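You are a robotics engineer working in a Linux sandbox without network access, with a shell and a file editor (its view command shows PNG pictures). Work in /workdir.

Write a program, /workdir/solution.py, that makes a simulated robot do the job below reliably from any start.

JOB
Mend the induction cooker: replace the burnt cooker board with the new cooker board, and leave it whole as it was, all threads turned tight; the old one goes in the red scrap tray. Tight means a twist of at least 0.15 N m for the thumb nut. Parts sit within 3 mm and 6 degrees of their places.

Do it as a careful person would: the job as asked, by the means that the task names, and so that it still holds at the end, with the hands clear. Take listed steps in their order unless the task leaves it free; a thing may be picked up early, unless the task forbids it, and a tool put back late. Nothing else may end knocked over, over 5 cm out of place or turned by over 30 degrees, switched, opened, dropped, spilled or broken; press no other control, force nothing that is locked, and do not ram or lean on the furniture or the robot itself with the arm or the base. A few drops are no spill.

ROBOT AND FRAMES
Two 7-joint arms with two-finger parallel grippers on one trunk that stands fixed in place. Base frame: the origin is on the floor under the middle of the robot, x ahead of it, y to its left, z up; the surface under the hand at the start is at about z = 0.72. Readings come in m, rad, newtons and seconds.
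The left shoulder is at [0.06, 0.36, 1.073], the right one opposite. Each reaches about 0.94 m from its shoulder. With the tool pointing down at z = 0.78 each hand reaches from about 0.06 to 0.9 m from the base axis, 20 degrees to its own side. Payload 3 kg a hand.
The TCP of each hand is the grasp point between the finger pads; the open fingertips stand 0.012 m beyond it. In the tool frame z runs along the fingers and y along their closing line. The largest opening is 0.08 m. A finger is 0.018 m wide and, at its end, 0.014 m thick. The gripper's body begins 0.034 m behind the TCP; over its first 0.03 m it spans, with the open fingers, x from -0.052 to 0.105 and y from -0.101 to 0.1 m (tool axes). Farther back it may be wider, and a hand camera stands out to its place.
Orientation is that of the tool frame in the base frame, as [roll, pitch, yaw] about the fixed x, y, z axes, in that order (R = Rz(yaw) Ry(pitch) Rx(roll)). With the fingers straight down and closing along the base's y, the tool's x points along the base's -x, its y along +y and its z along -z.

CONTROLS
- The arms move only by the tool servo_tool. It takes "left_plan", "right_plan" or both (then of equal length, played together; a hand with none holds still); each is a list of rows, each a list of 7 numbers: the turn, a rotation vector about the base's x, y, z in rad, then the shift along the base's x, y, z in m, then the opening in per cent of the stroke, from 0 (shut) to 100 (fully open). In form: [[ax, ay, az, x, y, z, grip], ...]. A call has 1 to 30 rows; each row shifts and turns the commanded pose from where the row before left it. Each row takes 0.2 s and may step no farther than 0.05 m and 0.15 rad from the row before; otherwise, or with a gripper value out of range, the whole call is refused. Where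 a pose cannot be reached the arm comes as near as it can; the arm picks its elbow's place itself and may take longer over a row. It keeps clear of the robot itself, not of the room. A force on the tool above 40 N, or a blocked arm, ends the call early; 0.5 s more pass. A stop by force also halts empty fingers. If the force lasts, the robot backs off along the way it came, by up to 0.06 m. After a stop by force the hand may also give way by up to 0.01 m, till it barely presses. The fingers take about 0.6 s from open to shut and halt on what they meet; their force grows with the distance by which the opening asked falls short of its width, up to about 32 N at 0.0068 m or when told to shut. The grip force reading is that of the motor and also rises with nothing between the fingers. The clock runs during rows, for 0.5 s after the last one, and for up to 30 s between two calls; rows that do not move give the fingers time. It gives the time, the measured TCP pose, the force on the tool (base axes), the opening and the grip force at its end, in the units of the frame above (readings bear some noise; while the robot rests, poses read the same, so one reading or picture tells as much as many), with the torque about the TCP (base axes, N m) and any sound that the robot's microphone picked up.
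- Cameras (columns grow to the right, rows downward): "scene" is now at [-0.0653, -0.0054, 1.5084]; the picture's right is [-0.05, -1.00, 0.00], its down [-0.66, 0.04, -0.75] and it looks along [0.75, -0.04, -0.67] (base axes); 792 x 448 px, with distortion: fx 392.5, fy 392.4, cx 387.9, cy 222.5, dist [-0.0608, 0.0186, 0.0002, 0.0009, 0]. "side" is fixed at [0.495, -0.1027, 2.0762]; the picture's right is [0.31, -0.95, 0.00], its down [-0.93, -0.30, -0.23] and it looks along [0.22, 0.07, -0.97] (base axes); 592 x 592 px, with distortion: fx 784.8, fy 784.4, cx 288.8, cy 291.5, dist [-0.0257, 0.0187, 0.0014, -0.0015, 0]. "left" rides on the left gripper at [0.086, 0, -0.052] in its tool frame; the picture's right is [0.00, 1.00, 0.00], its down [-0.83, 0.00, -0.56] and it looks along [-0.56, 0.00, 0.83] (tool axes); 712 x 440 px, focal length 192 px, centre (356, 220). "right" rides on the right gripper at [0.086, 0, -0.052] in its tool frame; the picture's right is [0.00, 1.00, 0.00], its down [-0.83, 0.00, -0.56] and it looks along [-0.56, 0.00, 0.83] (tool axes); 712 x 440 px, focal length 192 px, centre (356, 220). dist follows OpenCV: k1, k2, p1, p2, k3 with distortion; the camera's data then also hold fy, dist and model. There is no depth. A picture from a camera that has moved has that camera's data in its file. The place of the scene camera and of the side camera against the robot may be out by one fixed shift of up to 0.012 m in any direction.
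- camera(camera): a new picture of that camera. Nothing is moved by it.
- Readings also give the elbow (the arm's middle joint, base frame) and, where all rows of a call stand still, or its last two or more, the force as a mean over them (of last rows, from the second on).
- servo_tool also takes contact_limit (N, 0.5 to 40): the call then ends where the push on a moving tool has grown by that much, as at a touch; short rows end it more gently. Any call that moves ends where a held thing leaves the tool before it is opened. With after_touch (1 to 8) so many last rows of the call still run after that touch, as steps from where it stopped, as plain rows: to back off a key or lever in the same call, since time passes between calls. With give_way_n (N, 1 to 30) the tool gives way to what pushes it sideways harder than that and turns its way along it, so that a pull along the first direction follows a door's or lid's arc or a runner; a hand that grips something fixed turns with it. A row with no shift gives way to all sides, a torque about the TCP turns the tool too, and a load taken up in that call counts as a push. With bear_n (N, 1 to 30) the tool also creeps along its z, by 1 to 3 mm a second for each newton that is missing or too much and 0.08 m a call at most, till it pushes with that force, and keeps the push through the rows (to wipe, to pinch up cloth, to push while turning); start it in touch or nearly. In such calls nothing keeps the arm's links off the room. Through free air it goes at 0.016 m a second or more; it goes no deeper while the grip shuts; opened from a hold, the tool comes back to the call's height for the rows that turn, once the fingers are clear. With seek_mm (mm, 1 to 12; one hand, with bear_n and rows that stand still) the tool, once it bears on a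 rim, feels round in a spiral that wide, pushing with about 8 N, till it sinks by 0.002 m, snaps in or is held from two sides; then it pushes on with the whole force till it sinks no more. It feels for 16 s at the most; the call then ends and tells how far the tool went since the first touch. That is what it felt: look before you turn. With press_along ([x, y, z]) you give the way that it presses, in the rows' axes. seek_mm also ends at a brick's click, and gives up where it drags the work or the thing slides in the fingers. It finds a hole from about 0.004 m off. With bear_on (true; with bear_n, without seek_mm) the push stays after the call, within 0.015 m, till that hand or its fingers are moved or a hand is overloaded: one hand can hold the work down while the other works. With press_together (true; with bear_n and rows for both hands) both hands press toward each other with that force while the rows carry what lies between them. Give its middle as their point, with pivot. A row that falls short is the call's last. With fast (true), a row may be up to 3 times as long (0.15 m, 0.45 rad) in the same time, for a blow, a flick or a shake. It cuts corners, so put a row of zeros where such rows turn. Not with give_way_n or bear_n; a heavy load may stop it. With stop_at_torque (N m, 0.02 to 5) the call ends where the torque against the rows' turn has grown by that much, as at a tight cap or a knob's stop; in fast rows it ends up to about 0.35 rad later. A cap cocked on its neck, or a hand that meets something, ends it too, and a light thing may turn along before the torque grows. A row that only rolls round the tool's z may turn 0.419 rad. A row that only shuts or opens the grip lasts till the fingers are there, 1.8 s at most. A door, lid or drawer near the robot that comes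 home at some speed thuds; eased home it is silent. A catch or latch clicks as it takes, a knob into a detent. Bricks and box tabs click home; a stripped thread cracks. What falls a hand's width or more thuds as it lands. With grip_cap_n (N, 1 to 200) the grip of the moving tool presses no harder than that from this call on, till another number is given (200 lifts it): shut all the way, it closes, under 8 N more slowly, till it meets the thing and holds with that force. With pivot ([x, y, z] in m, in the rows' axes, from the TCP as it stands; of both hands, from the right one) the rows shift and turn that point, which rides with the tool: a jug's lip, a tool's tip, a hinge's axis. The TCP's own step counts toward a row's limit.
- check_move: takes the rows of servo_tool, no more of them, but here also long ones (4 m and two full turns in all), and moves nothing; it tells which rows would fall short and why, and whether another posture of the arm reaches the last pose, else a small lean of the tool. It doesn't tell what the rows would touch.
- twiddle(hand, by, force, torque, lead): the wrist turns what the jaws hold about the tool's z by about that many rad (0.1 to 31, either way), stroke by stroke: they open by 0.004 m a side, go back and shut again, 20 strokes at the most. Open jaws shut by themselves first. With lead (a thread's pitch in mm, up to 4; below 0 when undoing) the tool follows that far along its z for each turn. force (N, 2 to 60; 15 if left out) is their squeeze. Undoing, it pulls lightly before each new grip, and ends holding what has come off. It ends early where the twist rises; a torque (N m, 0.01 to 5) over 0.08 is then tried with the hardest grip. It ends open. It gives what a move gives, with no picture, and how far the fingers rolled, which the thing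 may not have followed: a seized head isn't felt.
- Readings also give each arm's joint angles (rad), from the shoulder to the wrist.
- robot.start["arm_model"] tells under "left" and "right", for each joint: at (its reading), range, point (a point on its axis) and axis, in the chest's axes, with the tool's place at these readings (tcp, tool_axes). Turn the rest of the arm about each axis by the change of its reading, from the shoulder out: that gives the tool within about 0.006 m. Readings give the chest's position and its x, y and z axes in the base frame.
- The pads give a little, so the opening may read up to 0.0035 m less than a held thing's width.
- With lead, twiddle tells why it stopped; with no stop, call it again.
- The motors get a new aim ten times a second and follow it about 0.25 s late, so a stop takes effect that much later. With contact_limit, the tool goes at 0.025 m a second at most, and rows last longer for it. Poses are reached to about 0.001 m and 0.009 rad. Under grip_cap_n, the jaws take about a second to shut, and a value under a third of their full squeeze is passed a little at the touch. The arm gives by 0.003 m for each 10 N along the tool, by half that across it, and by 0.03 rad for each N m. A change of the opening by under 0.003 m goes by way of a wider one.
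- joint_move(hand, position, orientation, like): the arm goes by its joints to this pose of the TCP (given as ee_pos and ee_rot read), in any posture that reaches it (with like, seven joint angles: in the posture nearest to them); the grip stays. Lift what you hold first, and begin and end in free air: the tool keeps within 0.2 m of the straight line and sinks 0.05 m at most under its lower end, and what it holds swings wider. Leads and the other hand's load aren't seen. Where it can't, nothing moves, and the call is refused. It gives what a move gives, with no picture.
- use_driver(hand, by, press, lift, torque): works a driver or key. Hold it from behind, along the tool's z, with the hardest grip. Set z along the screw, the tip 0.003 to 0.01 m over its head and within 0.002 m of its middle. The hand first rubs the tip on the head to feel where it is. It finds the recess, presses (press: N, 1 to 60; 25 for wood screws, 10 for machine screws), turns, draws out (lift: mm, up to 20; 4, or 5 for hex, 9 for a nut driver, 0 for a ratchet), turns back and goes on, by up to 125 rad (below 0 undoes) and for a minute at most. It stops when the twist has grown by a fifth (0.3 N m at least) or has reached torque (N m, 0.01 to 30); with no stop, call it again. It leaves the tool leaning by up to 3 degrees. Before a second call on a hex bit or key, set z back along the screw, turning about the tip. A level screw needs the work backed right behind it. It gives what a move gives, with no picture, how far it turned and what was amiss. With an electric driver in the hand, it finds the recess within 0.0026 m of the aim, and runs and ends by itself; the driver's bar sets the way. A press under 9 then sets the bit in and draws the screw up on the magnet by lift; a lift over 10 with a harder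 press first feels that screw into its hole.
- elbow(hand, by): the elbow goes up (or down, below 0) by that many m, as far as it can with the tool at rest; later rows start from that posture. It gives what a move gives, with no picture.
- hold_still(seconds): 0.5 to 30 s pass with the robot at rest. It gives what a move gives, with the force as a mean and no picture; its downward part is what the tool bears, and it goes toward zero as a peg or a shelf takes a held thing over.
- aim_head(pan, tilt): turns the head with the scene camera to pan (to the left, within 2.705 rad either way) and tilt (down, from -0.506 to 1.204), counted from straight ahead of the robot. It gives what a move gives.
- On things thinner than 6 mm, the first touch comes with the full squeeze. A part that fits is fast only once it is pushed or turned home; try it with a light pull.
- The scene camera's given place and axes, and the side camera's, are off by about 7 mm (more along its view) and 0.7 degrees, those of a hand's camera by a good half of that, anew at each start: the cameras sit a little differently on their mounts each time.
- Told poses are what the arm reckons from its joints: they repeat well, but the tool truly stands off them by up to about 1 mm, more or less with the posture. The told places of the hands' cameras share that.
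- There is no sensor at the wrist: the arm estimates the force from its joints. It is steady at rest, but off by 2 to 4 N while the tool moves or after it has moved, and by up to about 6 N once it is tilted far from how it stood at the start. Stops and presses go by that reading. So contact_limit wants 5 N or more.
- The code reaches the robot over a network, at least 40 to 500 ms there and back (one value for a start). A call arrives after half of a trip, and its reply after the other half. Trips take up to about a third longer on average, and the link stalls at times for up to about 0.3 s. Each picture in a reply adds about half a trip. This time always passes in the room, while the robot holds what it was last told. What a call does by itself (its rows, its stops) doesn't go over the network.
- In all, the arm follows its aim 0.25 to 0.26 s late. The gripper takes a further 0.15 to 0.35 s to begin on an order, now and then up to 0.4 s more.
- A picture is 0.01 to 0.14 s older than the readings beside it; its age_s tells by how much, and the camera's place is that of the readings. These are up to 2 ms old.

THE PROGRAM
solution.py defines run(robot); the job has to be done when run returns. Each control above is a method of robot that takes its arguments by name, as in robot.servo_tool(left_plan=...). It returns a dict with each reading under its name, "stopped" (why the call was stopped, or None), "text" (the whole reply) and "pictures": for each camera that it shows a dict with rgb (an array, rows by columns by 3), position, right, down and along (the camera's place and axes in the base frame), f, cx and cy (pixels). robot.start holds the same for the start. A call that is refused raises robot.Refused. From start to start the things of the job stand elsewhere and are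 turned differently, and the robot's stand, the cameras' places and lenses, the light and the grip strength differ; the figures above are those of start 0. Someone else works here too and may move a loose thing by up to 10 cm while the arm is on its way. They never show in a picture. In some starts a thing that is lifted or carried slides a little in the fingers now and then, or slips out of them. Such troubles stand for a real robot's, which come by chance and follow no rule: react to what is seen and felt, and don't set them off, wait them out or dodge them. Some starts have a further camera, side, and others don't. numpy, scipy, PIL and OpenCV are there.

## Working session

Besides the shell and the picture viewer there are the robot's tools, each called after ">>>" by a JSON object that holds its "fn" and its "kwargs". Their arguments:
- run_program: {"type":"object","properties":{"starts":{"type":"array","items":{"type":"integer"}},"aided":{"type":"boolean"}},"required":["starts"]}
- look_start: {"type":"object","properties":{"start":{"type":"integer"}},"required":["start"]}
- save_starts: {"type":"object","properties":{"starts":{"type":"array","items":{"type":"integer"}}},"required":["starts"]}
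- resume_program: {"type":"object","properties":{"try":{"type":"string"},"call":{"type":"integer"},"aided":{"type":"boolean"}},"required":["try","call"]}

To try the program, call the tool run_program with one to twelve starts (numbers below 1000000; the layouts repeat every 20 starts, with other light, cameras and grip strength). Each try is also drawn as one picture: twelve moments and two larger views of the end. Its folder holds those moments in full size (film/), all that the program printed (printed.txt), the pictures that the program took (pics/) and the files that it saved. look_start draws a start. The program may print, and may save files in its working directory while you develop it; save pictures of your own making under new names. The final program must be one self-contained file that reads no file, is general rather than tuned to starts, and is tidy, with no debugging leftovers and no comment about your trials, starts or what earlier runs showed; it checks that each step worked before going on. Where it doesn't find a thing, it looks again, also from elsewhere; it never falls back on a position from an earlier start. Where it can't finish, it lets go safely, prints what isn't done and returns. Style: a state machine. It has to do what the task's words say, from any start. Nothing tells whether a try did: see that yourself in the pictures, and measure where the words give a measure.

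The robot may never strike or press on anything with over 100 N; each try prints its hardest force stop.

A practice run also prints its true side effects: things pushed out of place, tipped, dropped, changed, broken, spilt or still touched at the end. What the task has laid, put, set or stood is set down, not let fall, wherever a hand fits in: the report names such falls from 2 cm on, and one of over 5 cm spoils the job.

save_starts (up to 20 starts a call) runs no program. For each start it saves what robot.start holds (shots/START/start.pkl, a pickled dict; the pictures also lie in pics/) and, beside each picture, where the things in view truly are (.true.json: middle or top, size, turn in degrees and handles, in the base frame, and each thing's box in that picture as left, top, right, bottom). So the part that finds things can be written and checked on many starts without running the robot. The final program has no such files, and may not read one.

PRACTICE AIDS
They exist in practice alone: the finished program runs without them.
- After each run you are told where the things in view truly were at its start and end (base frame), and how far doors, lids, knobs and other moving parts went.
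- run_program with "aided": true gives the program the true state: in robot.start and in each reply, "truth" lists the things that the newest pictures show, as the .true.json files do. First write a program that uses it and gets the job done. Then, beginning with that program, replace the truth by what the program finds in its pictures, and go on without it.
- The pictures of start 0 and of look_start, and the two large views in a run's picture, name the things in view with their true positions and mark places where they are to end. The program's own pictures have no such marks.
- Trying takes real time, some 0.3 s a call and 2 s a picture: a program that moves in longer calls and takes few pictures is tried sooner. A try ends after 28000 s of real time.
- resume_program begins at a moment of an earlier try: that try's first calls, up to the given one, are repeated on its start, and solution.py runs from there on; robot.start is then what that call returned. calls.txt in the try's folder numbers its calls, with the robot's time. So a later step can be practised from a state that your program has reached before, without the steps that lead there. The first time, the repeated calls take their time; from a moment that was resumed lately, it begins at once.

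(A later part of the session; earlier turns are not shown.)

```bash
cd /workdir && cat src/g_job.py
```

```text
# --------------------------------------------------------------- workplace

SWEEP = ((0.76, 0.28), (0.76, -0.28), (0.72, 0.0), (0.6, 0.3), (0.6, -0.3), (0.72, 0.42), (0.72, -0.42))
TABLE_SPAN = (-0.48, 0.6)  # to the right and the left of the cooker, where parts may be laid


class Workplace:
    """What is known of the things on the table, and how to look for them."""

    def __init__(self, robot):
        self.arms = Arm(robot, "right"), Arm(robot, "left")
        self.parts = []
        self.cooker = Cooker(self.parts, "cooker", cooker_shape(), is_copper)
        self.tray = Tray(self.parts, "tray", tray_shape(), is_red)
        self.board = Board(self.parts, "new board", board_shape(GREEN), is_green, BOARD_SEAT)
        self.burnt = Board(self.parts, "burnt board", board_shape(BROWN), is_brown, BOARD_SEAT)
        self.coil = Coil(self.parts, "coil", coil_shape(), is_copper, COIL_SEAT)
        self.nuts = [Nut(self.parts, f"{which} thumb nut", nut_shape(), is_brass, seat)
                     for which, seat in zip(("right", "front", "left"), NUT_SEATS)]

    def engage(self, arm):
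        for other in self.arms:
            if other is not arm:
                other.park()
        return arm

    def arm_for(self, *points):
        """The arm that is nearer to the points, with the other one out of the way."""
        return self.engage(min(self.arms, key=lambda arm: max(gap(p, arm.shoulder) for p in points) + 0.03 * arm.side))

    def seat(self, part):
        return self.cooker.pose @ level(*part.seat)

    def is_over_cooker(self, part, margin=0.0):
        return np.all(np.abs(carry(inverse(self.cooker.pose), part.place)[:2]) < COOKER_HALF + margin)

    def move_cooker(self, pose):
        """Notes a new pose of the cooker; all that is in it goes along."""
        pose = level(*pose[:3, 3], heading(pose))
        for part in self.parts[2:]:
            if part.pose is not None and part.status is not Status.HELD and self.is_over_cooker(part):
                part.pose = pose @ inverse(self.cooker.pose) @ part.pose
        self.cooker.pose = pose

    def sees(self, part, views, anywhere=False):
        """Takes the pose of a part from the pictures, if they show it."""
        before = part.pose
        seen = part.is_known and part.track(views[-1])
        seen = seen or anywhere and part.find(views, LIKELY if len(views) > 1 else SURE)
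        if seen and part is self.cooker:
            part.pose, after = before, part.pose
            self.move_cooker(after)
        return seen

    def check_cooker(self, view):
        if not self.sees(self.cooker, [view]):
            raise Setback("the cooker is not where it was")

    def status_by_place(self, part):
        if part.seat is None:
            return Status.LOOSE
        if part.fits_seat(inverse(self.seat(part)) @ part.pose):
            return Status.MOUNTED
        if part is self.burnt and gap(part.place, self.tray.place) < 0.04 and part.place[2] < TABLE + 9 * MM:
            return Status.SCRAPPED
        return Status.STRAY if self.is_over_cooker(part, 0.7 * part.radius) else Status.LOOSE

    def out_of_reach(self, part, why):
        """The setback for a part that cannot be had. With a nut, the coil may be to blame."""
        buried = part in self.nuts and self.is_over_cooker(part, 0.03) and self.is_over_cooker(self.coil)
        part.status = Status.BURIED if buried else Status.LOST
        return Setback(f"the {part.name} {why}")

    def locate(self, arm, part):
        """Looks for a part at its last place and then all over the table, each time from three sides."""
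        places = [(np.array([x, y * arm.side]), TRAVEL_Z + 0.05) for x, y in SWEEP]
        if part.pose is not None:
            places = [(part.place, TRAVEL_Z)] + sorted(places, key=lambda place: gap(place[0], part.place))
        for point, z in places:
            viewer = arm if arm.load or arm.reaches(point, 0.1) and point[1] * arm.side > -0.25 else self.arm_for(point)
            views = []
            for twist in (0.0, 1.6, -1.2):
                views.append(self.engage(viewer).look_from(point, z, twist))
                if self.sees(part, views, anywhere=True):
                    if part.seat is not None and self.is_over_cooker(part):
                        self.check_cooker(views[-1])
                    part.status = self.status_by_place(part)
                    self.engage(arm)
                    return
                part.status = Status.LOST
        raise self.out_of_reach(part, "is not to be seen")

    def first_sight(self):
        """Finds the cooker as a whole, before the cameras' mounts are known."""
        whole = Cooker([], "cooker", whole_shape(), is_copper)
        whole.spread = ANY_WAY
        for point in sorted(SWEEP, key=lambda point: abs(point[1])):
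            for twist in (0.0, 1.6):
                if whole.find([self.arm_for(point).look_from(np.array(point), TRAVEL_Z + 0.07, twist)], LIKELY + 0.1):
                    return level(*whole.place[:2], TABLE, heading(whole.pose))
        raise Setback("the cooker is not to be seen")

    def calibrate(self, arm, rough):
        """Finds how the hand camera sits on its mount, from views all round the cooker; tells the cooker's pose."""
        shape = whole_shape()
        views = [self.engage(arm).look_from(rough[:3, 3] + (-0.03, aside * arm.side, 0), TRAVEL_Z, twist)
                 for aside, twist in ((0.11, 0.0), (0, -1.2), (0, 0.0), (0, 1.2), (0, 2.4))]

        def place(values):
            mount = nudged(np.eye(4), values[:6])
            return [(view, view.told @ mount, shape, nudged(rough, values[6:]), ()) for view in views]

        spread = [4 * MM] * 3 + [0.005] * 3 + [10 * MM, 10 * MM, 0, 0, 0, 0.05]
        values, counts = adjust(place, spread, (12, 10, 8, 6, 4, 3, 2, 2, 1.5))
        if np.any(counts[:, 1] < LIKELY * counts[:, 0]):
            raise Setback(f"the views of the {arm.name} camera do not agree")
        arm.mount = nudged(np.eye(4), values[:6])
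        return nudged(rough, values[6:])

    def free_spot(self, arm, part, avoid=()):
        """The nearest bare place beside the cooker that has room for the part."""
        room = max(part.radius + 5 * MM, 0.04)
        bare = arm.bare & ~np.any([other.footprint() for other in part.neighbours], axis=0)
        usable = CELL * cv2.distanceTransform(np.uint8(bare), cv2.DIST_L2, 5) > room
        usable &= np.linalg.norm(GRID - arm.shoulder, axis=2) < REACH - 0.03
        x, y, _ = np.moveaxis(carry(inverse(self.cooker.pose), np.insert(GRID, 2, TABLE, axis=2)), 2, 0)
        usable &= (y * arm.side > COOKER_HALF[1] + max(room, 0.09)) & (y > TABLE_SPAN[0]) & (y < TABLE_SPAN[1])
        for point in avoid:
            usable &= np.linalg.norm(GRID - point[:2], axis=2) > 0.04
        if not usable.any():
            raise Setback(f"there is no room to lay the {part.name} down")
        return GRID[usable][(np.abs(y) + 2 * np.abs(x + 0.03))[usable].argmin()]


# ---------------------------------------------------------------- handling

CARRY_Z = TABLE + 65 * MM  # underside of a carried part, clear of all on the cooker
JAW_ROOM = 14 * MM
PITCH = 1 * MM
ADVANCE = PITCH * STROKE / math.tau
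TIGHT = 0.2  # N m, with a margin over the 0.15 asked for


class Handling(Workplace):
    """Picking up, laying down, inserting and screwing, each checked by sight or by feel."""

    def grip_for(self, arm, part, goal=None):
        """A tool pose, width and opening to pick a part with, and to put it at the goal, if one is given."""
        def strain(hold):
            return max(1.0, *(arm.strain(pose @ hold) for pose in (part.pose, goal) if pose is not None))

        grips = [(part.pose @ hold, part.width) for hold in sorted(part.holds(), key=strain)
                 if strain(hold) < EASY_TWIST and tilt(part.pose) < 0.65]
        if goal is None:
            grips += [(tool, width) for tool, width in part.makeshift_holds() if arm.strain(tool) < EASY_TWIST]
        elif not arm.reaches(part.place, 15 * MM):
            return None
        for room in (JAW_ROOM, JAW_ROOM / 2):
            for tool, width in grips:
                tool = pose_of(arm.aim_for(tool))
                if part.has_room(tool, width, width + room):
                    return tool, width, width + room
        return None

    def pick(self, arm, part, grip):
        """Takes a part that was just seen, after a last look from right above it."""
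        if grip is None:
            raise self.out_of_reach(part, "lies where the fingers cannot get at it")
        tool, width, opening = grip
        hold = inverse(part.pose) @ tool
        height = max(26 * MM, TABLE + 76 * MM - tool[2, 3] if part.status is Status.STRAY else 0.0)
        arm.travel(arm.aim_for(tool @ level(0, 0, -height)), opening=opening)
        view = arm.look()
        if not self.sees(part, [view]):
            part.status = Status.LOST
            raise Setback(f"the {part.name} is not where it was")
        above, grasp = (arm.steered(view, part.pose @ hold @ level(0, 0, z)) for z in (4 * MM - height, 0))
        arm.play(arm.rows(above))
        arm.descend(grasp)
        arm.set_jaws(0)
        if abs(arm.width - width) > 3 * MM:
            part.status = Status.LOST
            raise Setback(f"the fingers missed the {part.name}")
        self.lift(arm, part)

    def lift(self, arm, part):
        arm.take(part)
        arm.rise(15 * MM, pace=2 * MM)
        self.check_hold(arm)

    def check_hold(self, arm, strictly=False):
        """Measures how the held part lies in the fingers; returns the picture."""
        part, view = arm.load, arm.look()
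        if not arm.is_holding:
            raise Setback(f"the {part.name} has slipped out of the fingers")
        if part.track_in_hand(view):
            part.in_hand = inverse(view.tool) @ part.pose
        elif strictly:
            raise Setback(f"the {part.name} does not lie in the fingers as it should")
        return view

    def bring(self, arm, goal):
        """Carries the held part to above the goal."""
        part = arm.load
        above = arm.aim_for(raised(goal, CARRY_Z - part.underside(goal)) @ inverse(part.in_hand))
        arm.travel(above, max(above[2], arm.aim[2] + CARRY_Z - part.underside(part.pose)), pace=0.025)

    def rest_height(self, arm, goal):
        """Lowers the held part till it touches; tells how far above the goal it is then."""
        arm.touch_down(arm.load.place[2] - goal[2, 3] + 5 * MM)
        return arm.load.place[2] - goal[2, 3]

    def release(self, arm, status):
        opening = arm.load_width + JAW_ROOM
        arm.give_up_load(status)
        arm.set_jaws(opening)
        arm.rise(30 * MM, pace=6 * MM)

    def set_down(self, arm, goal):
        """Puts the held part on a flat place and looks how it lies there."""
        part = arm.load
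        self.bring(arm, goal)
        self.check_hold(arm)
        aim = arm.aim_for(raised(goal, 6 * MM) @ inverse(part.in_hand))
        sag = part.radius * tilt(inverse(goal) @ pose_of(aim) @ part.in_hand)
        aim[2] += sag
        arm.play(arm.rows(np.r_[aim[:2], arm.aim[2], aim[3:]]))
        arm.descend(aim)
        if self.rest_height(arm, goal) > 5 * MM + sag:
            raise Setback(f"something is in the way of the {part.name}")
        self.release(arm, Status.LOOSE if tilt(goal) < 0.1 else Status.LOST)
        part.pose = level(*part.place[:2], goal[2, 3], heading(part.pose))
        self.locate(arm, part)

    def lay_down(self, arm, avoid=()):
        """Lays the held part on a free spot, turned so that it can be picked for its seat."""
        part = arm.load
        spot = self.free_spot(arm, part, avoid)
        wanted = min(part.holds(), key=lambda hold: max(1.0, arm.strain(self.seat(part) @ hold)))

        def trouble(yaw):
            tool = level(*spot, TABLE, yaw) @ part.lying() @ inverse(part.in_hand)
            cramped = not part.has_room(raised(tool, 2 * MM), arm.load_width, arm.load_width + JAW_ROOM)
            return max(1.0, arm.strain(tool), arm.strain(level(*spot, TABLE, yaw) @ wanted)) + 0.05 * abs(yaw) + cramped

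        self.set_down(arm, level(*spot, TABLE, min(np.radians(range(-180, 180, 15)), key=trouble)) @ part.lying())

    def lay_aside(self, arm, part):
        arm.look_over_table()
        if part.place[2] < TABLE + 3 * MM:
            arm.bare |= part.footprint(25 * MM)
        self.free_spot(arm, part)
        self.locate(arm, part)
        self.pick(arm, part, self.grip_for(arm, part))
        self.lay_down(arm)

    def fetch(self, part):
        """Picks a part for its seat and returns the arm. One that lies badly is only laid down anew."""
        arm = self.arm_for(part.place, self.seat(part)[:3, 3])
        self.locate(arm, self.cooker)
        self.locate(arm, part)
        grip = self.grip_for(arm, part, self.seat(part))
        if grip is None:
            return self.lay_aside(arm, part)
        self.pick(arm, part, grip)
        return arm

    def line_up(self, arm, height):
        """Steers the held part, by sight, to a height straight above its seat."""
        part = arm.load
        rim = part.radius * np.array([(1, 0, 0), (0, 1, 0), (-1, 0, 0), (0, -1, 0)])
        for step in range(6):
            view = self.check_hold(arm, strictly=True)
            self.check_cooker(view)
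            target = raised(self.seat(part), height)
            if part in self.nuts:
                target = level(*target[:3, 3], heading(part.pose))
            miss = carry(target, rim) - carry(part.pose, rim)
            if np.linalg.norm(miss[:, :2], axis=1).max() < (0.35 + 0.1 * step) * MM and np.abs(miss).max() < 1.5 * MM:
                return
            aim = arm.steered(view, target @ inverse(part.in_hand))
            if arm.aim[2] - aim[2] > 3 * MM:
                arm.play(arm.rows(np.r_[aim[:2], arm.aim[2], aim[3:]], pace=0.01))
            arm.descend(aim)

    def insert(self, arm, entry):
        """Lowers the held part onto its pins or studs, whose tips are just under `entry`."""
        part = arm.load
        self.bring(arm, self.seat(part))
        for _ in range(5):
            self.line_up(arm, entry)
            height = self.rest_height(arm, self.seat(part))
            if height < 2 * MM:
                self.release(arm, Status.STRAY)
                return self.locate(arm, part)
            arm.rise(entry - height, pace=2 * MM)
        raise Setback(f"the {part.name} does not go into its seat")

    def slide_cooker(self, arm, distance):
        """Moves the cooker along its own length by the front wall."""
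        grasp = arm.aim_for(self.cooker.pose @ pose_of((*FRONT_WALL[:2], 34.5 * MM, -arm.side * math.pi / 2, 0, 0)))
        arm.travel(grasp + np.r_[UP * 20 * MM, 0, 0, 0], opening=18 * MM)
        arm.descend(grasp)
        arm.set_jaws(0)
        if not 1 * MM < arm.width < 6 * MM:
            raise Setback("the fingers missed the cooker's wall")
        along, lift = np.r_[self.cooker.pose[:3, 0], 0, 0, 0], np.r_[UP * 3 * MM, 0, 0, 0]
        start, overshoot = arm.pose[:3, 3], math.copysign(2 * MM, distance)
        with suppress(Setback):  # the caller measures how far it went
            arm.play(arm.rows(grasp + lift, pace=MM) + arm.rows(grasp + lift + (distance + overshoot) * along, pace=4 * MM)
                     + arm.rows(grasp + distance * along, pace=MM), contact_limit=25)
        self.move_cooker(level(*(arm.pose[:3, 3] - start)[:2], 0) @ self.cooker.pose)
        arm.set_jaws(18 * MM)
        arm.rise(20 * MM, pace=5 * MM)

    def centre_on(self, arm, nut, height=0.0):
        """Looks at a nut on its stud, centres the open jaws on it and tells how far it is undone."""
        view = arm.look()
        self.check_cooker(view)
        seat = self.seat(nut)
        nut.pose = raised(seat, np.clip(nut.place[2] - seat[2, 3], 0, 7 * MM))
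        nut.accept(nut.best_fit([view], [nut.pose, seat, raised(seat, 3 * MM), raised(seat, 6 * MM)], ALONG_AXIS))
        grasp = np.r_[nut.place + UP * (nut.grip_height + height), arm.aim[3], 0, 0]
        arm.descend(np.r_[arm.steered(view, pose_of(grasp))[:3], grasp[3:]])
        return nut.place[2] - seat[2, 3]

    def approach_nut(self, arm, nut, yaw):
        """Brings the open jaws around a nut on its stud; tells how far it is undone."""
        self.locate(arm, self.cooker)
        arm.travel(np.r_[nut.place + UP * (nut.grip_height + 18 * MM), yaw, 0, 0], opening=nut.width + 9 * MM)
        self.centre_on(arm, nut, 18 * MM)
        arm.descend(arm.changed(-18 * MM))
        return self.centre_on(arm, nut)

    def stroke(self, arm, nut, advance, yaw, **limits):
        """Grips a nut and turns it to the yaw along its thread; tells whether it resisted."""
        resisted = arm.play(arm.rows(opening=0) + arm.rows(arm.changed(advance, yaw), turn=0.3 if limits else 0.41), **limits)
        nut.pose = raised(nut.pose, advance)
        if arm.width < 0.6 * nut.width:
            nut.status = Status.LOST
            raise Setback(f"the {nut.name} is not on its stud")
        return resisted

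    def screw_off(self, arm, nut):
        start, end = arm.stroke_yaws(nut.place)
        undone = self.approach_nut(arm, nut, start)
        nut.status = Status.MOUNTED
        for count in range(1, 20):
            self.stroke(arm, nut, ADVANCE, end)
            undone += ADVANCE
            if undone > 3 * MM and arm.comes_free():
                nut.pose = level(*arm.pose[:3, 3] - UP * nut.grip_height, end)
                return self.lift(arm, nut)
            arm.regrip(start)
            if count % 3 == 0:
                undone = self.centre_on(arm, nut)
        raise Setback(f"the {nut.name} does not come off")

    def start_thread(self, arm, nut):
        """Sets the held nut on its stud and turns it till the thread has taken."""
        place = self.seat(nut)[:3, 3]
        end, start = arm.stroke_yaws(place)
        self.bring(arm, level(*place, start + heading(nut.pose) - arm.measured[3]))
        for _ in range(4):
            self.line_up(arm, 11 * MM)
            self.rest_height(arm, self.seat(nut))
            arm.play(arm.rows(arm.changed(-ADVANCE, end), turn=0.3), stop_at_torque=0.3)
            if not arm.comes_free():
                self.release(arm, Status.MOUNTED)
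                nut.pose = raised(self.seat(nut), 5.5 * MM)
                return
            arm.play(arm.rows(arm.changed(3 * MM)) + arm.rows(arm.changed(0.0, start), turn=0.3))
        raise Setback(f"the {nut.name} does not take on its thread")

    def screw_down(self, arm, nut):
        """Turns a nut till it is felt to be tight, if it can be; tells how far it is undone then."""
        end, start = arm.stroke_yaws(nut.place)
        undone, resisted, trials = self.approach_nut(arm, nut, start), False, 0
        lowest = self.seat(nut)[2, 3] + nut.grip_height
        for count in range(1, 17):
            if count % 3 == 0 or resisted or undone < 0.5 * MM:
                undone = self.centre_on(arm, nut)
            z = arm.measured[2]
            if undone < (1.0 * MM if resisted or trials else 0.25 * MM):
                if arm.felt_twist() > TIGHT:
                    nut.status = Status.TIGHT
                trials += 1
            elif resisted:
                trials += 1
            if nut.status is Status.TIGHT or trials > 4:
                break
            resisted = self.stroke(arm, nut, -ADVANCE, end, stop_at_torque=0.25)
            undone -= ADVANCE
            arm.regrip(start, max(z - ADVANCE, lowest) - arm.measured[2])
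        arm.set_jaws(nut.width + JAW_ROOM)
        arm.rise(30 * MM, pace=6 * MM)
        return undone

    def let_go(self, arm):
        """Leaves a hand empty and clear: what it still holds is laid down."""
        tried = []
        while arm.load:
            arm.play(arm.rows())
            if not arm.is_holding or not arm.comes_free():
                arm.give_up_load(Status.LOST)
            elif len(tried) < 3:
                tried.append(arm.load.place)
                with suppress(Setback):
                    self.lay_down(arm, tried)
            else:
                self.rest_height(arm, level(0, 0, TABLE))
                self.release(arm, Status.LOST)
        if arm.aim[2] < TRAVEL_Z - MM:
            arm.set_jaws(max(arm.opening, arm.width + 8 * MM))
            arm.rise(TRAVEL_Z - arm.aim[2], pace=0.01)


# --------------------------------------------------------------------- job

VISITS = 8  # to one state for one part


class State(Enum):
    SURVEY = "survey the {}"
    FIND = "find the {}"
    DRAW_NEAR = "draw the {} within reach"
    RETRIEVE = "take the fallen {} out of the cooker"
    UNSCREW = "unscrew the {}"
    LIFT_OUT = "lift out the {}"
    SCRAP = "put the {} in the tray"
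    SEAT = "put the {} in its seat"
    SCREW_ON = "set the {} on its thread"
    TIGHTEN = "turn the {} tight"
    PUT_BACK = "slide the {} back to its place"


class Job(Handling):
    """The state machine. After each state, the next is the first step that is still open."""

    def __init__(self, robot):
        super().__init__(robot)
        self.troubles = Setback, robot.Refused
        self.visits = Counter()
        self.drawn = 0.0  # how far the robot has pulled the cooker from its place

    def too_far(self):
        """By how much the board's seat is beyond the reach of one of the arms."""
        x, y, _ = self.seat(self.board)[:3, 3]
        return x - min(arm.shoulder[0] + math.sqrt((REACH - 6 * MM) ** 2 - (y - arm.shoulder[1]) ** 2) for arm in self.arms)

    def open_steps(self):
        """The states that are still to go through, each with its part, in their order."""
        def having(parts, *statuses):
            return [part for part in parts if part.status in statuses]

        surveyed = self.cooker.pose is not None
        to_open = not self.board.is_mounted or having(self.nuts, Status.BURIED)
        to_tighten = [nut for nut in self.nuts[::-1] if to_open or nut.status is not Status.TIGHT]
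        lost = having(self.parts, Status.LOST, Status.BURIED if self.coil.status is Status.LOOSE else None)
        steps = [(State.FIND, part) for part in lost] if surveyed else [(State.SURVEY, self.cooker)]
        if surveyed and to_tighten and self.too_far() > 8 * MM:
            steps.append((State.DRAW_NEAR, self.cooker))
        steps += [(State.RETRIEVE, nut) for nut in having(self.nuts, Status.STRAY)]
        if to_open:
            steps += [(State.UNSCREW, nut) for nut in self.nuts if nut.is_mounted]
            steps += [(State.LIFT_OUT, coil) for coil in having([self.coil], Status.MOUNTED, Status.STRAY)]
        if self.burnt.status is not Status.SCRAPPED:
            steps.append((State.SCRAP, self.burnt))
        if not self.board.is_mounted:
            steps.append((State.SEAT, self.board))
        if to_open or not self.coil.is_mounted:
            steps.append((State.SEAT, self.coil))
        for nut in to_tighten:
            steps += [(State.SCREW_ON, nut)] * (not nut.is_mounted) + [(State.TIGHTEN, nut)]
        if abs(self.drawn) > 6 * MM:
            steps.append((State.PUT_BACK, self.cooker))
        return steps

    def next_step(self):
        """A nut that does not get tight is passed over. Any other dead end leaves only the tidying up."""
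        blocked = False
        for state, part in self.open_steps():
            if self.visits[state, part] >= VISITS:
                blocked |= state is not State.TIGHTEN
            elif not blocked or state is State.PUT_BACK:
                return state, part
        return None

    def survey(self, cooker):
        for arm in self.arms:
            arm.park()
        pose = self.first_sight()
        for arm in self.arms:
            pose = self.calibrate(arm, pose)
            arm.look_over_table()
        cooker.pose, cooker.status = pose, Status.LOOSE
        for part in (self.burnt, self.coil, *self.nuts):
            part.pose, part.status = self.seat(part), Status.MOUNTED

    def find(self, part):
        self.locate(self.arms[1] if part.pose is None else self.arm_for(part.place), part)

    def slide(self, distance):
        """Slides the cooker by distance(), as seen afresh, and notes how far it really went."""
        arm = self.arm_for(self.cooker.place)
        self.locate(arm, self.cooker)
        before = self.cooker.pose
        self.slide_cooker(arm, distance())
        self.locate(arm, self.cooker)
        self.drawn -= carry(inverse(before), self.cooker.place)[0]

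    def draw_near(self, _):
        self.slide(lambda: -self.too_far())

    def retrieve(self, nut):
        self.lay_aside(self.arm_for(nut.place), nut)

    def unscrew(self, nut):
        arm = self.arm_for(nut.place)
        arm.look_over_table()
        self.free_spot(arm, nut)
        self.screw_off(arm, nut)
        self.lay_down(arm)

    def lift_out(self, coil):
        arms = sorted(self.arms, key=lambda arm: gap(self.tray.place, arm.shoulder))
        self.lay_aside(self.engage(arms[self.visits[State.LIFT_OUT, coil] // 4 % 2]), coil)

    def in_tray(self, arm):
        """The pose for the burnt board: along the tray, in its middle or a little nearer."""
        middle = self.tray.place[:2]
        nearer = arm.within_reach(middle) - middle
        nearer *= min(1.0, 15 * MM / (np.linalg.norm(nearer) + 1e-9))
        goals = [level(*(middle + nearer), TABLE + 4 * MM, heading(self.tray.pose) + turn) for turn in (0, math.pi)]
        return min(goals, key=lambda goal: arm.strain(goal @ inverse(arm.load.in_hand)))

    def scrap(self, burnt):
        arm = self.arm_for(self.tray.place)
        self.locate(arm, self.tray)
        self.locate(arm, burnt)
        self.pick(arm, burnt, self.grip_for(arm, burnt))
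        self.bring(arm, self.in_tray(arm))
        if not self.sees(self.tray, [self.check_hold(arm)]):
            self.locate(arm, self.tray)
        self.set_down(arm, self.in_tray(arm))
        self.locate(arm, self.tray)
        burnt.status = self.status_by_place(burnt)

    def seat_part(self, part):
        arm = self.fetch(part)
        if arm:
            self.insert(arm, part.entry)

    def screw_on(self, nut):
        arm = self.fetch(nut)
        if arm:
            self.start_thread(arm, nut)

    def tighten(self, nut):
        undone = self.screw_down(self.arm_for(nut.place), nut)
        if nut.status is not Status.TIGHT:
            if undone > 1.0 * MM:
                self.unscrew(nut)
            raise Setback(f"the {nut.name} does not get tight")

    def put_back(self, _):
        self.slide(lambda: self.drawn)

    def clear_hands(self):
        for arm in self.arms * 3:
            with suppress(*self.troubles):
                self.let_go(arm)

    def run(self):
        actions = {State.SURVEY: self.survey, State.FIND: self.find, State.DRAW_NEAR: self.draw_near,
                   State.RETRIEVE: self.retrieve, State.UNSCREW: self.unscrew, State.LIFT_OUT: self.lift_out,
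                   State.SCRAP: self.scrap, State.SEAT: self.seat_part, State.SCREW_ON: self.screw_on,
                   State.TIGHTEN: self.tighten, State.PUT_BACK: self.put_back}
        for state, part in iter(self.next_step, None):
            self.visits[state, part] += 1
            try:
                actions[state](part)
            except self.troubles as trouble:
                print(f"While trying to {state.value.format(part.name)}: {trouble}")
                self.clear_hands()
        self.clear_hands()
        for arm in self.arms:
            with suppress(*self.troubles):
                arm.park()
        undone = [state.value.format(part.name) for state, part in self.open_steps()]
        print("Not done: " + "; ".join(undone) if undone else "The cooker is mended.")


def run(robot):
    Job(robot).run()
```

```bash
cd /workdir && cat src/e_part.py src/f_arm.py
```

```text
# ------------------------------------------------------------------- parts

TABLE = 0.72
TABLE_TOP = np.insert(GRID[::4, ::4].reshape(-1, 2), 2, TABLE, axis=1)
LIKELY, SURE = 0.5, 0.72  # shares of a part's visible edges that are found
ANY_WAY = (10 * MM, 10 * MM, 10 * MM, 0.1, 0.1, 0.1)  # how far a pose may be off
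ON_TABLE = (10 * MM, 10 * MM, 0.5 * MM, 0.002, 0.002, 0.1)
ALONG_AXIS = (0.2 * MM, 0.2 * MM, 5 * MM, 0, 0, 0)


def is_copper(r, g, b):
    return (r > 1.5 * g) & (g > 1.15 * b)


def is_green(r, g, b):
    return (g > 1.25 * r) & (g > 1.25 * b)


def is_red(r, g, b):
    return (r > 1.65 * g) & (b > 0.87 * g)


def is_brown(r, g, b):
    return (r > 0.95 * g) & (r < 1.8 * g) & (g > 1.4 * b)


def is_brass(r, g, b):
    return is_brown(r, g, b) & (r < 1.55 * g)


class Status(Enum):
    LOST = "has to be looked for"
    BURIED = "cannot be got at while the coil is in"
    STRAY = "lies on the cooker, but not in its seat"
    LOOSE = "lies apart"
    HELD = "is in a hand"
    MOUNTED = "is in its seat"
    TIGHT = "is screwed down"
    SCRAPPED = "lies in the tray"


class Part:
    """A thing of the job: how it looks, how it is gripped and where it was last seen."""

    spread = ANY_WAY
    look_alikes = (math.pi,)  # turns after which it looks much the same

    def __init__(self, parts, name, shape, has_colour, seat=None):
        self.parts, self.name, self.shape, self.has_colour, self.seat = parts, name, shape, has_colour, seat
        self.status, self.pose, self.in_hand = Status.LOST, None, None
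        parts.append(self)

    @property
    def place(self):
        return self.pose[:3, 3]

    @property
    def is_mounted(self):
        return self.status in (Status.MOUNTED, Status.TIGHT)

    @property
    def is_known(self):
        return self.status not in (Status.LOST, Status.BURIED)

    @property
    def neighbours(self):
        return [part for part in self.parts if part is not self and part.is_known]

    @property
    def others(self):
        return [(part.shape, part.pose) for part in self.neighbours]

    def underside(self, pose):
        return carry(pose, self.shape.edges[:, :3])[:, 2].min()

    def footprint(self, margin=0.0):
        """Which points of GRID are under the part, or within the margin of it."""
        cells = (carry(self.pose, self.shape.edges[:, :3])[:, :2] - GRID[0, 0]) / CELL
        outline, mask = cv2.convexHull(np.int32(cells[:, ::-1])), np.zeros(GRID.shape[:2], np.uint8)
        cv2.fillConvexPoly(mask, outline, 1)
        return cv2.polylines(mask, [outline], True, 1, 1 + 2 * round(margin / CELL)) > 0

    def may_be(self, pose, views):
        """False where a part of the same kind is known to be."""
        return not any(type(part) is type(self) and np.linalg.norm(part.place - pose[:3, 3]) < self.radius
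                       for part in self.neighbours)

    def best_fit(self, views, guesses, spread=None, best=(None, 0.0)):
        """The pose, refined from one of the guesses, with the greatest share of edges; and that share."""
        fits = [refine(views, self.shape, guess, spread or self.spread, self.others) for guess in guesses]
        return max([best] + [fit for fit in fits if self.may_be(fit[0], views)], key=lambda fit: fit[1])

    def accept(self, fit, least=LIKELY):
        if fit[1] > least:
            self.pose = fit[0]
        return fit[1] > least

    def guesses_near(self, views, pose):
        poses = [nudged(pose, (0, 0, dz * self.spread[2], 0, 0, yaw))
                 for dz in (-0.6, 0, 0.6) for yaw in (-0.1, -0.05, 0, 0.05, 0.1)]
        return search(views, self.shape, poses, square(12 * MM, 1.5 * MM), 1.5 * MM, self.others)[:2]

    def track(self, view):
        """Takes the pose from a picture, near the last one; tells whether the part was recognised."""
        fit = self.best_fit([view], [self.pose] + [level(*self.place, heading(self.pose))] * (0.02 < tilt(self.pose) < 0.2))
        if fit[1] < SURE:
            fit = self.best_fit([view], self.guesses_near([view], self.pose), best=fit)
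        return self.accept(fit)

    def track_in_hand(self, view):
        self.pose = view.tool @ self.in_hand
        return self.track(view)

    def level_poses(self, view):
        """Rough poses: around the last place, then at patches of the part's colour."""
        heights = TABLE + (np.array([5, 35]) * MM if self.spread is ANY_WAY else np.zeros(1))
        areas = [] if self.pose is None else [((*self.place[:2], heights[0]), 0.11)]
        areas += [((x, y, z), 0.048) for z in heights for x, y in view.patches(self.has_colour, z + 12 * MM)[:4]]
        for point, radius in areas:
            poses = [level(*point, yaw) for yaw in np.radians(range(-180, 180, 8))]
            yield from search([view], self.shape, poses, square(radius, 6 * MM), 6 * MM, self.others)[:2]

    def tilted_poses(self, views, pose):
        """Rough poses for a part that has come to rest on the edge of something."""
        leans = [(x, y) for x, y, _ in square(0.6, 0.15) if math.hypot(x, y) < 0.62]
        poses = [frame(rotation((*lean, 0)), (*pose[:2, 3], TABLE)) @ level(0, 0, 0, heading(pose) + yaw)
                 for lean in leans for yaw in (-0.12, 0, 0.12)]
        shifts = np.vstack([square(24 * MM, 4 * MM) + UP * z * MM for z in range(5, 55, 8)])
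        return search(views, self.shape, poses, shifts, 4 * MM, self.others)[:4]

    def find(self, views, least):
        """Looks for the part all over the pictures; tells whether it was recognised."""
        def improved(best, rough_poses):
            for rough in rough_poses:
                best = self.best_fit(views, self.guesses_near(views, rough), best=best)
                if best[1] > SURE:
                    break
            return best

        best = improved((None, 0.0), self.level_poses(views[-1]))
        for rough in (best[0], self.pose):
            if rough is not None and best[1] < SURE and self.spread is ANY_WAY and len(views) > 1:
                best = improved(best, self.tilted_poses(views, rough))
        if best[0] is not None:
            leans = square(0.1, 0.1) if self.spread is ANY_WAY else ()
            best = self.best_fit(views, [best[0] @ turned(lean) for lean in leans], best=best)
            best = self.best_fit(views, [best[0] @ turned(UP * yaw) for yaw in self.look_alikes], best=best)
        return self.accept(best, least)

    def fits_seat(self, error):
        """Whether a pose, given in the frame of the seat, is that of a mounted part."""
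        return np.linalg.norm(error[:3, 3]) < 2.5 * MM and np.linalg.norm(rotation_vector(error[:3, :3])) < 0.035

    def holds(self):
        """The poses of the tool, in the part's frame, with which the part can be put in its seat."""
        return [pose_of((0, 0, self.grip_height, turn, 0, 0)) for turn in self.grip_turns]

    def makeshift_holds(self):
        """Tool poses and widths that serve only to lay the part down anew."""
        return []

    def has_room(self, tool, width, opening):
        points = np.vstack([TABLE_TOP] + [carry(pose, shape.tops) for shape, pose in self.others])
        return not hand_meets(carry(inverse(tool), points), width, opening)

    def lying(self):
        """How the held part can be laid on a level plane through the origin."""
        return np.eye(4)


class Cooker(Part):
    radius, spread = 0.18, ON_TABLE
    look_alikes = (math.pi / 2, math.pi, -math.pi / 2)


class Tray(Part):
    radius, spread = 0.125, ON_TABLE


class Coil(Part):
    radius, width, grip_height = 0.11, 25.5 * MM, 21.5 * MM
    grip_turns = (0.0, math.pi / 2, -math.pi / 2, math.pi)
    look_alikes = np.radians(range(60, 360, 60))
    entry = 17 * MM


class Board(Part):
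    radius, width, grip_height = 0.085, 40 * MM, 20 * MM
    grip_turns = (math.pi / 2, -math.pi / 2)
    entry = 14 * MM

    def may_be(self, pose, views):
        """The two boards are told apart by their colour."""
        green = max(view.share_of(is_green, carry(pose, square(45 * MM, 9 * MM))) for view in views) > 0.1
        return green == (self.has_colour is is_green) and super().may_be(pose, views)


class Nut(Part):
    radius, width, grip_height = 0.011, 21 * MM, 16.5 * MM
    grip_turns = np.radians(range(0, 360, 15))
    middle, thickness = UP * 10 * MM, 14.5 * MM
    pitches = np.radians([-24, 45])  # of the tool, with which the hand stays off the table

    @property
    def spread(self):
        lean = 0.05 if tilt(self.pose) > 0.01 else 0
        return 10 * MM, 10 * MM, 0.5 * MM, lean, lean, lean

    def may_be(self, pose, views):
        """False where it does not look like brass, or would be inside something else."""
        brass = [view.share_of(is_brass, carry(pose, self.middle + square(6 * MM, 3 * MM))) > 0.25 for view in views]
        points = carry(pose, self.shape.edges[:, :3])
        inside = points[:, 2] < TABLE - 2 * MM
        for shape, other in self.others:
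            inside |= shape.hides(carry(inverse(other), points), UP)
        return (len(views) == 1 or sum(brass) > 1) and inside.mean() < 0.2

    def guesses_near(self, views, pose):
        return search(views, self.shape, [pose], square(12 * MM, MM), MM, self.others)

    def track_in_hand(self, view):
        pose = view.tool @ self.in_hand
        return self.accept(self.best_fit([view], [raised(pose, -dz * MM) for dz in (0, 3, 6)], ALONG_AXIS))

    def brass_lumps(self, views):
        """Points that several views show in brass, the nearest to the last place first."""
        heights = TABLE + np.arange(7, 65, 6) * MM
        both = [np.float32(sum(view.cells(is_brass, z) for view in views) > 1) for z in heights]
        lumps = np.array([cv2.GaussianBlur(cells, (0, 0), 2.5) - 0.5 * cv2.GaussianBlur(cells, (0, 0), 7) for cells in both])
        peaks = np.argwhere((lumps > 0.2) & (lumps == ndimage.maximum_filter(lumps, (3, 11, 11))))
        points = [np.r_[GRID[row, column], heights[layer]] for layer, row, column in peaks]
        return sorted(points, key=lambda point: gap(point, self.place))[:16]

    def find(self, views, least):
        """It may lie any way up, and it is too small to be placed from one picture."""
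        attitudes = [rotation(UP * yaw) @ rotation((0, angle, 0)) for angle in np.radians([0, 25, 52, 90, 125, 155, 180])
                     for yaw in np.linspace(0, math.tau, 1 + int(15 * math.sin(angle)), endpoint=False)]
        shifts = np.vstack([square(8 * MM, 2 * MM) + UP * dz * MM for dz in (-6, -3, 0, 3, 6)])
        best = None, 0.0
        for point in self.brass_lumps(views):
            poses = [frame(axes, point - axes @ self.middle) for axes in attitudes]
            best = self.best_fit(views, search(views, self.shape, poses, shifts, 1.5 * MM, self.others)[:5], ANY_WAY, best)
            if best[1] > SURE:
                break
        if best[1] > LIKELY and tilt(best[0]) < 0.15:
            best = self.best_fit(views, [level(*best[0][:3, 3])], (*ANY_WAY[:3], 0, 0, 0))
        return self.accept(best, least + 0.05)

    def fits_seat(self, error):
        return math.hypot(*error[:2, 3]) < 3 * MM and -2 * MM < error[2, 3] < 9 * MM and tilt(error) < 0.2

    def makeshift_holds(self):
        """By the rim, so that pitching the tool will right it; failing that, by the two faces."""
        axis, middle = self.pose[:3, 2], carry(self.pose, self.middle)
        yaw, flat = math.atan2(-axis[1], -axis[0]), abs(axis[2]) > 0.9
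        rim = self.grip_turns if flat else (0, math.pi)
        ways = [(turn, max(self.pitches[0], -tilt(self.pose)), self.width) for turn in (rim if flat else (0,))]
        ways += [(turn, 0, self.width) for turn in rim]
        if abs(axis[2]) < 0.2:
            middle = carry(self.pose, UP * 9 * MM)
            ways += [(turn, 0, self.thickness) for turn in (math.pi / 2, -math.pi / 2)]
        return [(pose_of((*middle, yaw + turn, 0, 0)) @ turned((0, pitch, 0)) @ level(aside * MM, 0, -back * MM), width)
                for turn, pitch, width in ways
                for aside in (0, -3, 3, -6, 6) for back in ((6.5, 9, 12) if flat else (6.5, 9))]

    def lying(self):
        """As nearly upright as the hand can lay it, and leaning, if at all, toward -x."""
        x, _, z = self.in_hand[:3, 2]
        pitch = np.clip(math.atan2(x, -z) * math.hypot(x, z), *self.pitches)
        pose = frame(FINGERS_DOWN @ rotation((0, pitch, 0)) @ self.in_hand[:3, :3], (0, 0, 0))
        if tilt(pose) < 0.03:
            return np.eye(4)
        return level(0, 0, -self.underside(pose), -math.atan2(-pose[1, 2], -pose[0, 2])) @ pose

# -------------------------------------------------------------------- arms

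HAND_CAMERA = frame(np.column_stack([(0, 1, 0), (-0.8269, 0, -0.5624), (-0.5624, 0, 0.8269)]), (0.0865, 0, -0.0517))
REACH = 0.785  # from above the shoulder, with the fingers straight down
WRIST_LENGTH = 0.207
FULL_OPENING = 0.08
EASY_TWIST = 2.1  # to either side of the wrist's easiest yaw
STROKE = 4.0
TRAVEL_Z = TABLE + 0.12


class Setback(Exception):
    """A step did not work as it should."""


class Arm:
    def __init__(self, robot, name):
        self.robot, self.name = robot, name
        self.side = 1 if name == "left" else -1
        self.shoulder = np.array([0.06, 0.36 * self.side])
        self.mount = np.eye(4)  # of the hand camera, against its told pose
        self.bare = None  # the points of GRID where it last saw nothing but the table's top
        self.load, self.load_width = None, 0.0
        self.read(robot.start)
        self.aim, self.opening = self.measured, FULL_OPENING

    def read(self, reply):
        def reading(name):
            return np.array(reply[f"{self.name}_{name}"], float)

        self.pose = frame(Rotation.from_euler("xyz", reading("ee_rot")).as_matrix(), reading("ee_pos"))
        self.measured = aim_of(self.pose, self.bearing(self.pose[:3, 3]) + self.side * reading("joint angles")[6])
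        self.width = float(reading("gripper_width"))
        self.twist = reading("ft_torque")[2]
        if self.load:
            self.load.pose = self.pose @ self.load.in_hand

    def take(self, part):
        part.status, part.in_hand = Status.HELD, inverse(self.pose) @ part.pose
        self.load, self.load_width = part, self.width

    def give_up_load(self, status):
        self.load.status, self.load = status, None

    @property
    def is_holding(self):
        return self.load is not None and self.width > 0.6 * self.load_width

    def look(self):
        picture = self.robot.camera(camera=self.name)["pictures"][self.name]
        return View(picture, self.mount, HAND_CAMERA, self.width)

    def bearing(self, point):
        return math.atan2(point[1] - self.shoulder[1], point[0] - self.shoulder[0])

    def reaches(self, point, beyond=0.0):
        return gap(point, self.shoulder) < REACH + beyond

    def within_reach(self, point):
        """The nearest place, seen from above, that the fingers reach straight down."""
        return self.shoulder + (point[:2] - self.shoulder) * min(1.0, REACH / gap(point, self.shoulder))

    def easy_yaw(self, point):
        return self.bearing(point) - 0.25 * self.side

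    def stroke_yaws(self, point):
        """The clockwise and the anticlockwise end of a stroke of the wrist."""
        return self.bearing(point) - 0.6 * self.side + np.array([-0.5, 0.5]) * STROKE

    def aim_for(self, pose):
        """The aim for a tool pose, leaning outward as far as the reach demands."""
        aim = aim_of(pose, self.easy_yaw(pose[:3, 3]))
        bearing = self.bearing(aim)
        outward = np.array([math.sin(bearing), -math.cos(bearing)])
        needed = math.asin(np.clip((gap(aim, self.shoulder) - REACH - 5 * MM) / WRIST_LENGTH, -1, 0.6))
        aim[4:] += outward * max(0.0, needed - aim[4:] @ outward)
        return aim

    def strain(self, pose):
        return abs(self.aim_for(pose)[3] - self.easy_yaw(pose[:3, 3]))

    def rows(self, aim=None, opening=None, pace=0.04, turn=0.14):
        """The rows that lead in a straight line from the last aim to this one."""
        start = self.aim
        self.aim = start if aim is None else np.array(aim, float)
        self.opening = self.opening if opening is None else min(opening, FULL_OPENING)
        change = self.aim - start
        count = math.ceil(max(np.linalg.norm(change[:3]) / pace,
                              (abs(change[3]) + np.linalg.norm(change[4:])) / turn, 0.5) - 1e-6)
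        poses = [pose_of(start + change * k / count) for k in range(count + 1)]
        return [[*rotation_vector(b[:3, :3] @ a[:3, :3].T), *(change[:3] / count), 100 * self.opening / FULL_OPENING]
                for a, b in zip(poses, poses[1:])]

    def play(self, rows, **limits):
        """Tells whether one of the limits ended the move. Any other stop is a setback."""
        for first in range(0, len(rows), 30):
            plan = {f"{self.name}_plan": np.array(rows[first:first + 30]).tolist()}
            reply = self.robot.servo_tool(**plan, **limits)
            self.read(reply)
            if reply["stopped"]:
                self.aim = self.measured
                if "asked" not in reply["stopped"]:
                    raise Setback(reply["stopped"].split(";")[0])
                return True
        if np.linalg.norm(self.aim[:3] - self.measured[:3]) > 10 * MM:
            self.aim = self.measured
            raise Setback(f"the {self.name} arm fell short of its aim")
        return False

    def changed(self, dz=0.0, yaw=None):
        """The present aim, higher by dz and, if given, with another yaw."""
        return np.r_[self.aim[:2], self.aim[2] + dz, self.aim[3] if yaw is None else yaw, self.aim[4:]]

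    def rise(self, dz, pace=0.02, **limits):
        return self.play(self.rows(self.changed(dz), pace=pace), **limits)

    def set_jaws(self, opening):
        self.play(self.rows(opening=opening))

    def travel(self, aim, height=TRAVEL_Z, opening=None, pace=0.04):
        """Goes up to the height, over to the place and, if the aim is lower, down to it."""
        rows = self.rows(self.changed(height - self.aim[2]), pace=pace / 2) if self.aim[2] < height - MM else []
        rows += self.rows(np.r_[aim[:2], max(aim[2], height), aim[3:]], opening, pace)
        self.play(rows + (self.rows(aim, pace=pace / 2) if aim[2] < height else []))

    def look_from(self, point, z, twist=0.0):
        """A picture from above a point, with the wrist twisted so much toward the other arm."""
        place = self.within_reach(point)
        self.travel(np.r_[place, z, self.bearing(place) - twist * self.side, 0, 0], opening=None if self.load else FULL_OPENING)
        return self.look()

    def park(self):
        aim = np.array([0.52, 0.38 * self.side, TABLE + 0.24, 0, 0, 0])
        if not np.allclose(aim, self.aim):
            self.travel(aim)

    def look_over_table(self):
        self.park()
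        view, self.bare = self.look(), np.ones(GRID.shape[:2], bool)
        own_side = np.linalg.norm(GRID - (0.7, 0.35 * self.side), axis=2) < 0.25
        for z in (TABLE, TABLE + 25 * MM):
            colours, shown = view.from_above(z)
            colours = cv2.GaussianBlur(colours, (0, 0), 1.0) + 4.0
            ratios = np.log(colours / np.median(colours[shown & own_side], axis=0))
            self.bare &= shown & (np.ptp(ratios, axis=2) < 0.3) & (ratios.mean(2) > -0.75)

    def steered(self, view, pose):
        """The aim that takes the tool from where it was in the view to the pose."""
        return self.aim + aim_of(pose, self.aim[3]) - aim_of(view.tool, self.aim[3])

    def descend(self, aim):
        """A short move near things, which must not touch any."""
        if self.play(self.rows(aim, pace=3 * MM, turn=0.05), contact_limit=9):
            raise Setback("the hand met something on its way down")

    def touch_down(self, depth):
        return self.rise(-depth, pace=0.7 * MM, contact_limit=6)

    def regrip(self, yaw, dz=0.0):
        """Opens the jaws a little and turns them back round a nut."""
        self.play(self.rows(opening=Nut.width + 8 * MM) + self.rows(self.changed(dz, yaw), turn=0.41))

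    def comes_free(self):
        """Pulls lightly at the gripped nut. A nut on its thread holds the hand back."""
        z = self.measured[2]
        self.rise(2.6 * MM, pace=1.3 * MM)
        free = self.measured[2] - z > 1.7 * MM
        if not free:
            self.rise(-2.6 * MM)
        return free

    def felt_twist(self):
        """Shuts the jaws on a nut and turns on in small steps; tells the twist that the nut stood against."""
        def creep():
            self.play(self.rows(self.changed(0.0, self.aim[3] - 0.04), turn=0.02))
            return self.twist

        idle = np.mean([creep() for _ in range(7)])
        self.set_jaws(0)
        return np.convolve([creep() - idle for _ in range(16)], np.ones(3) / 3, "valid").max()
```

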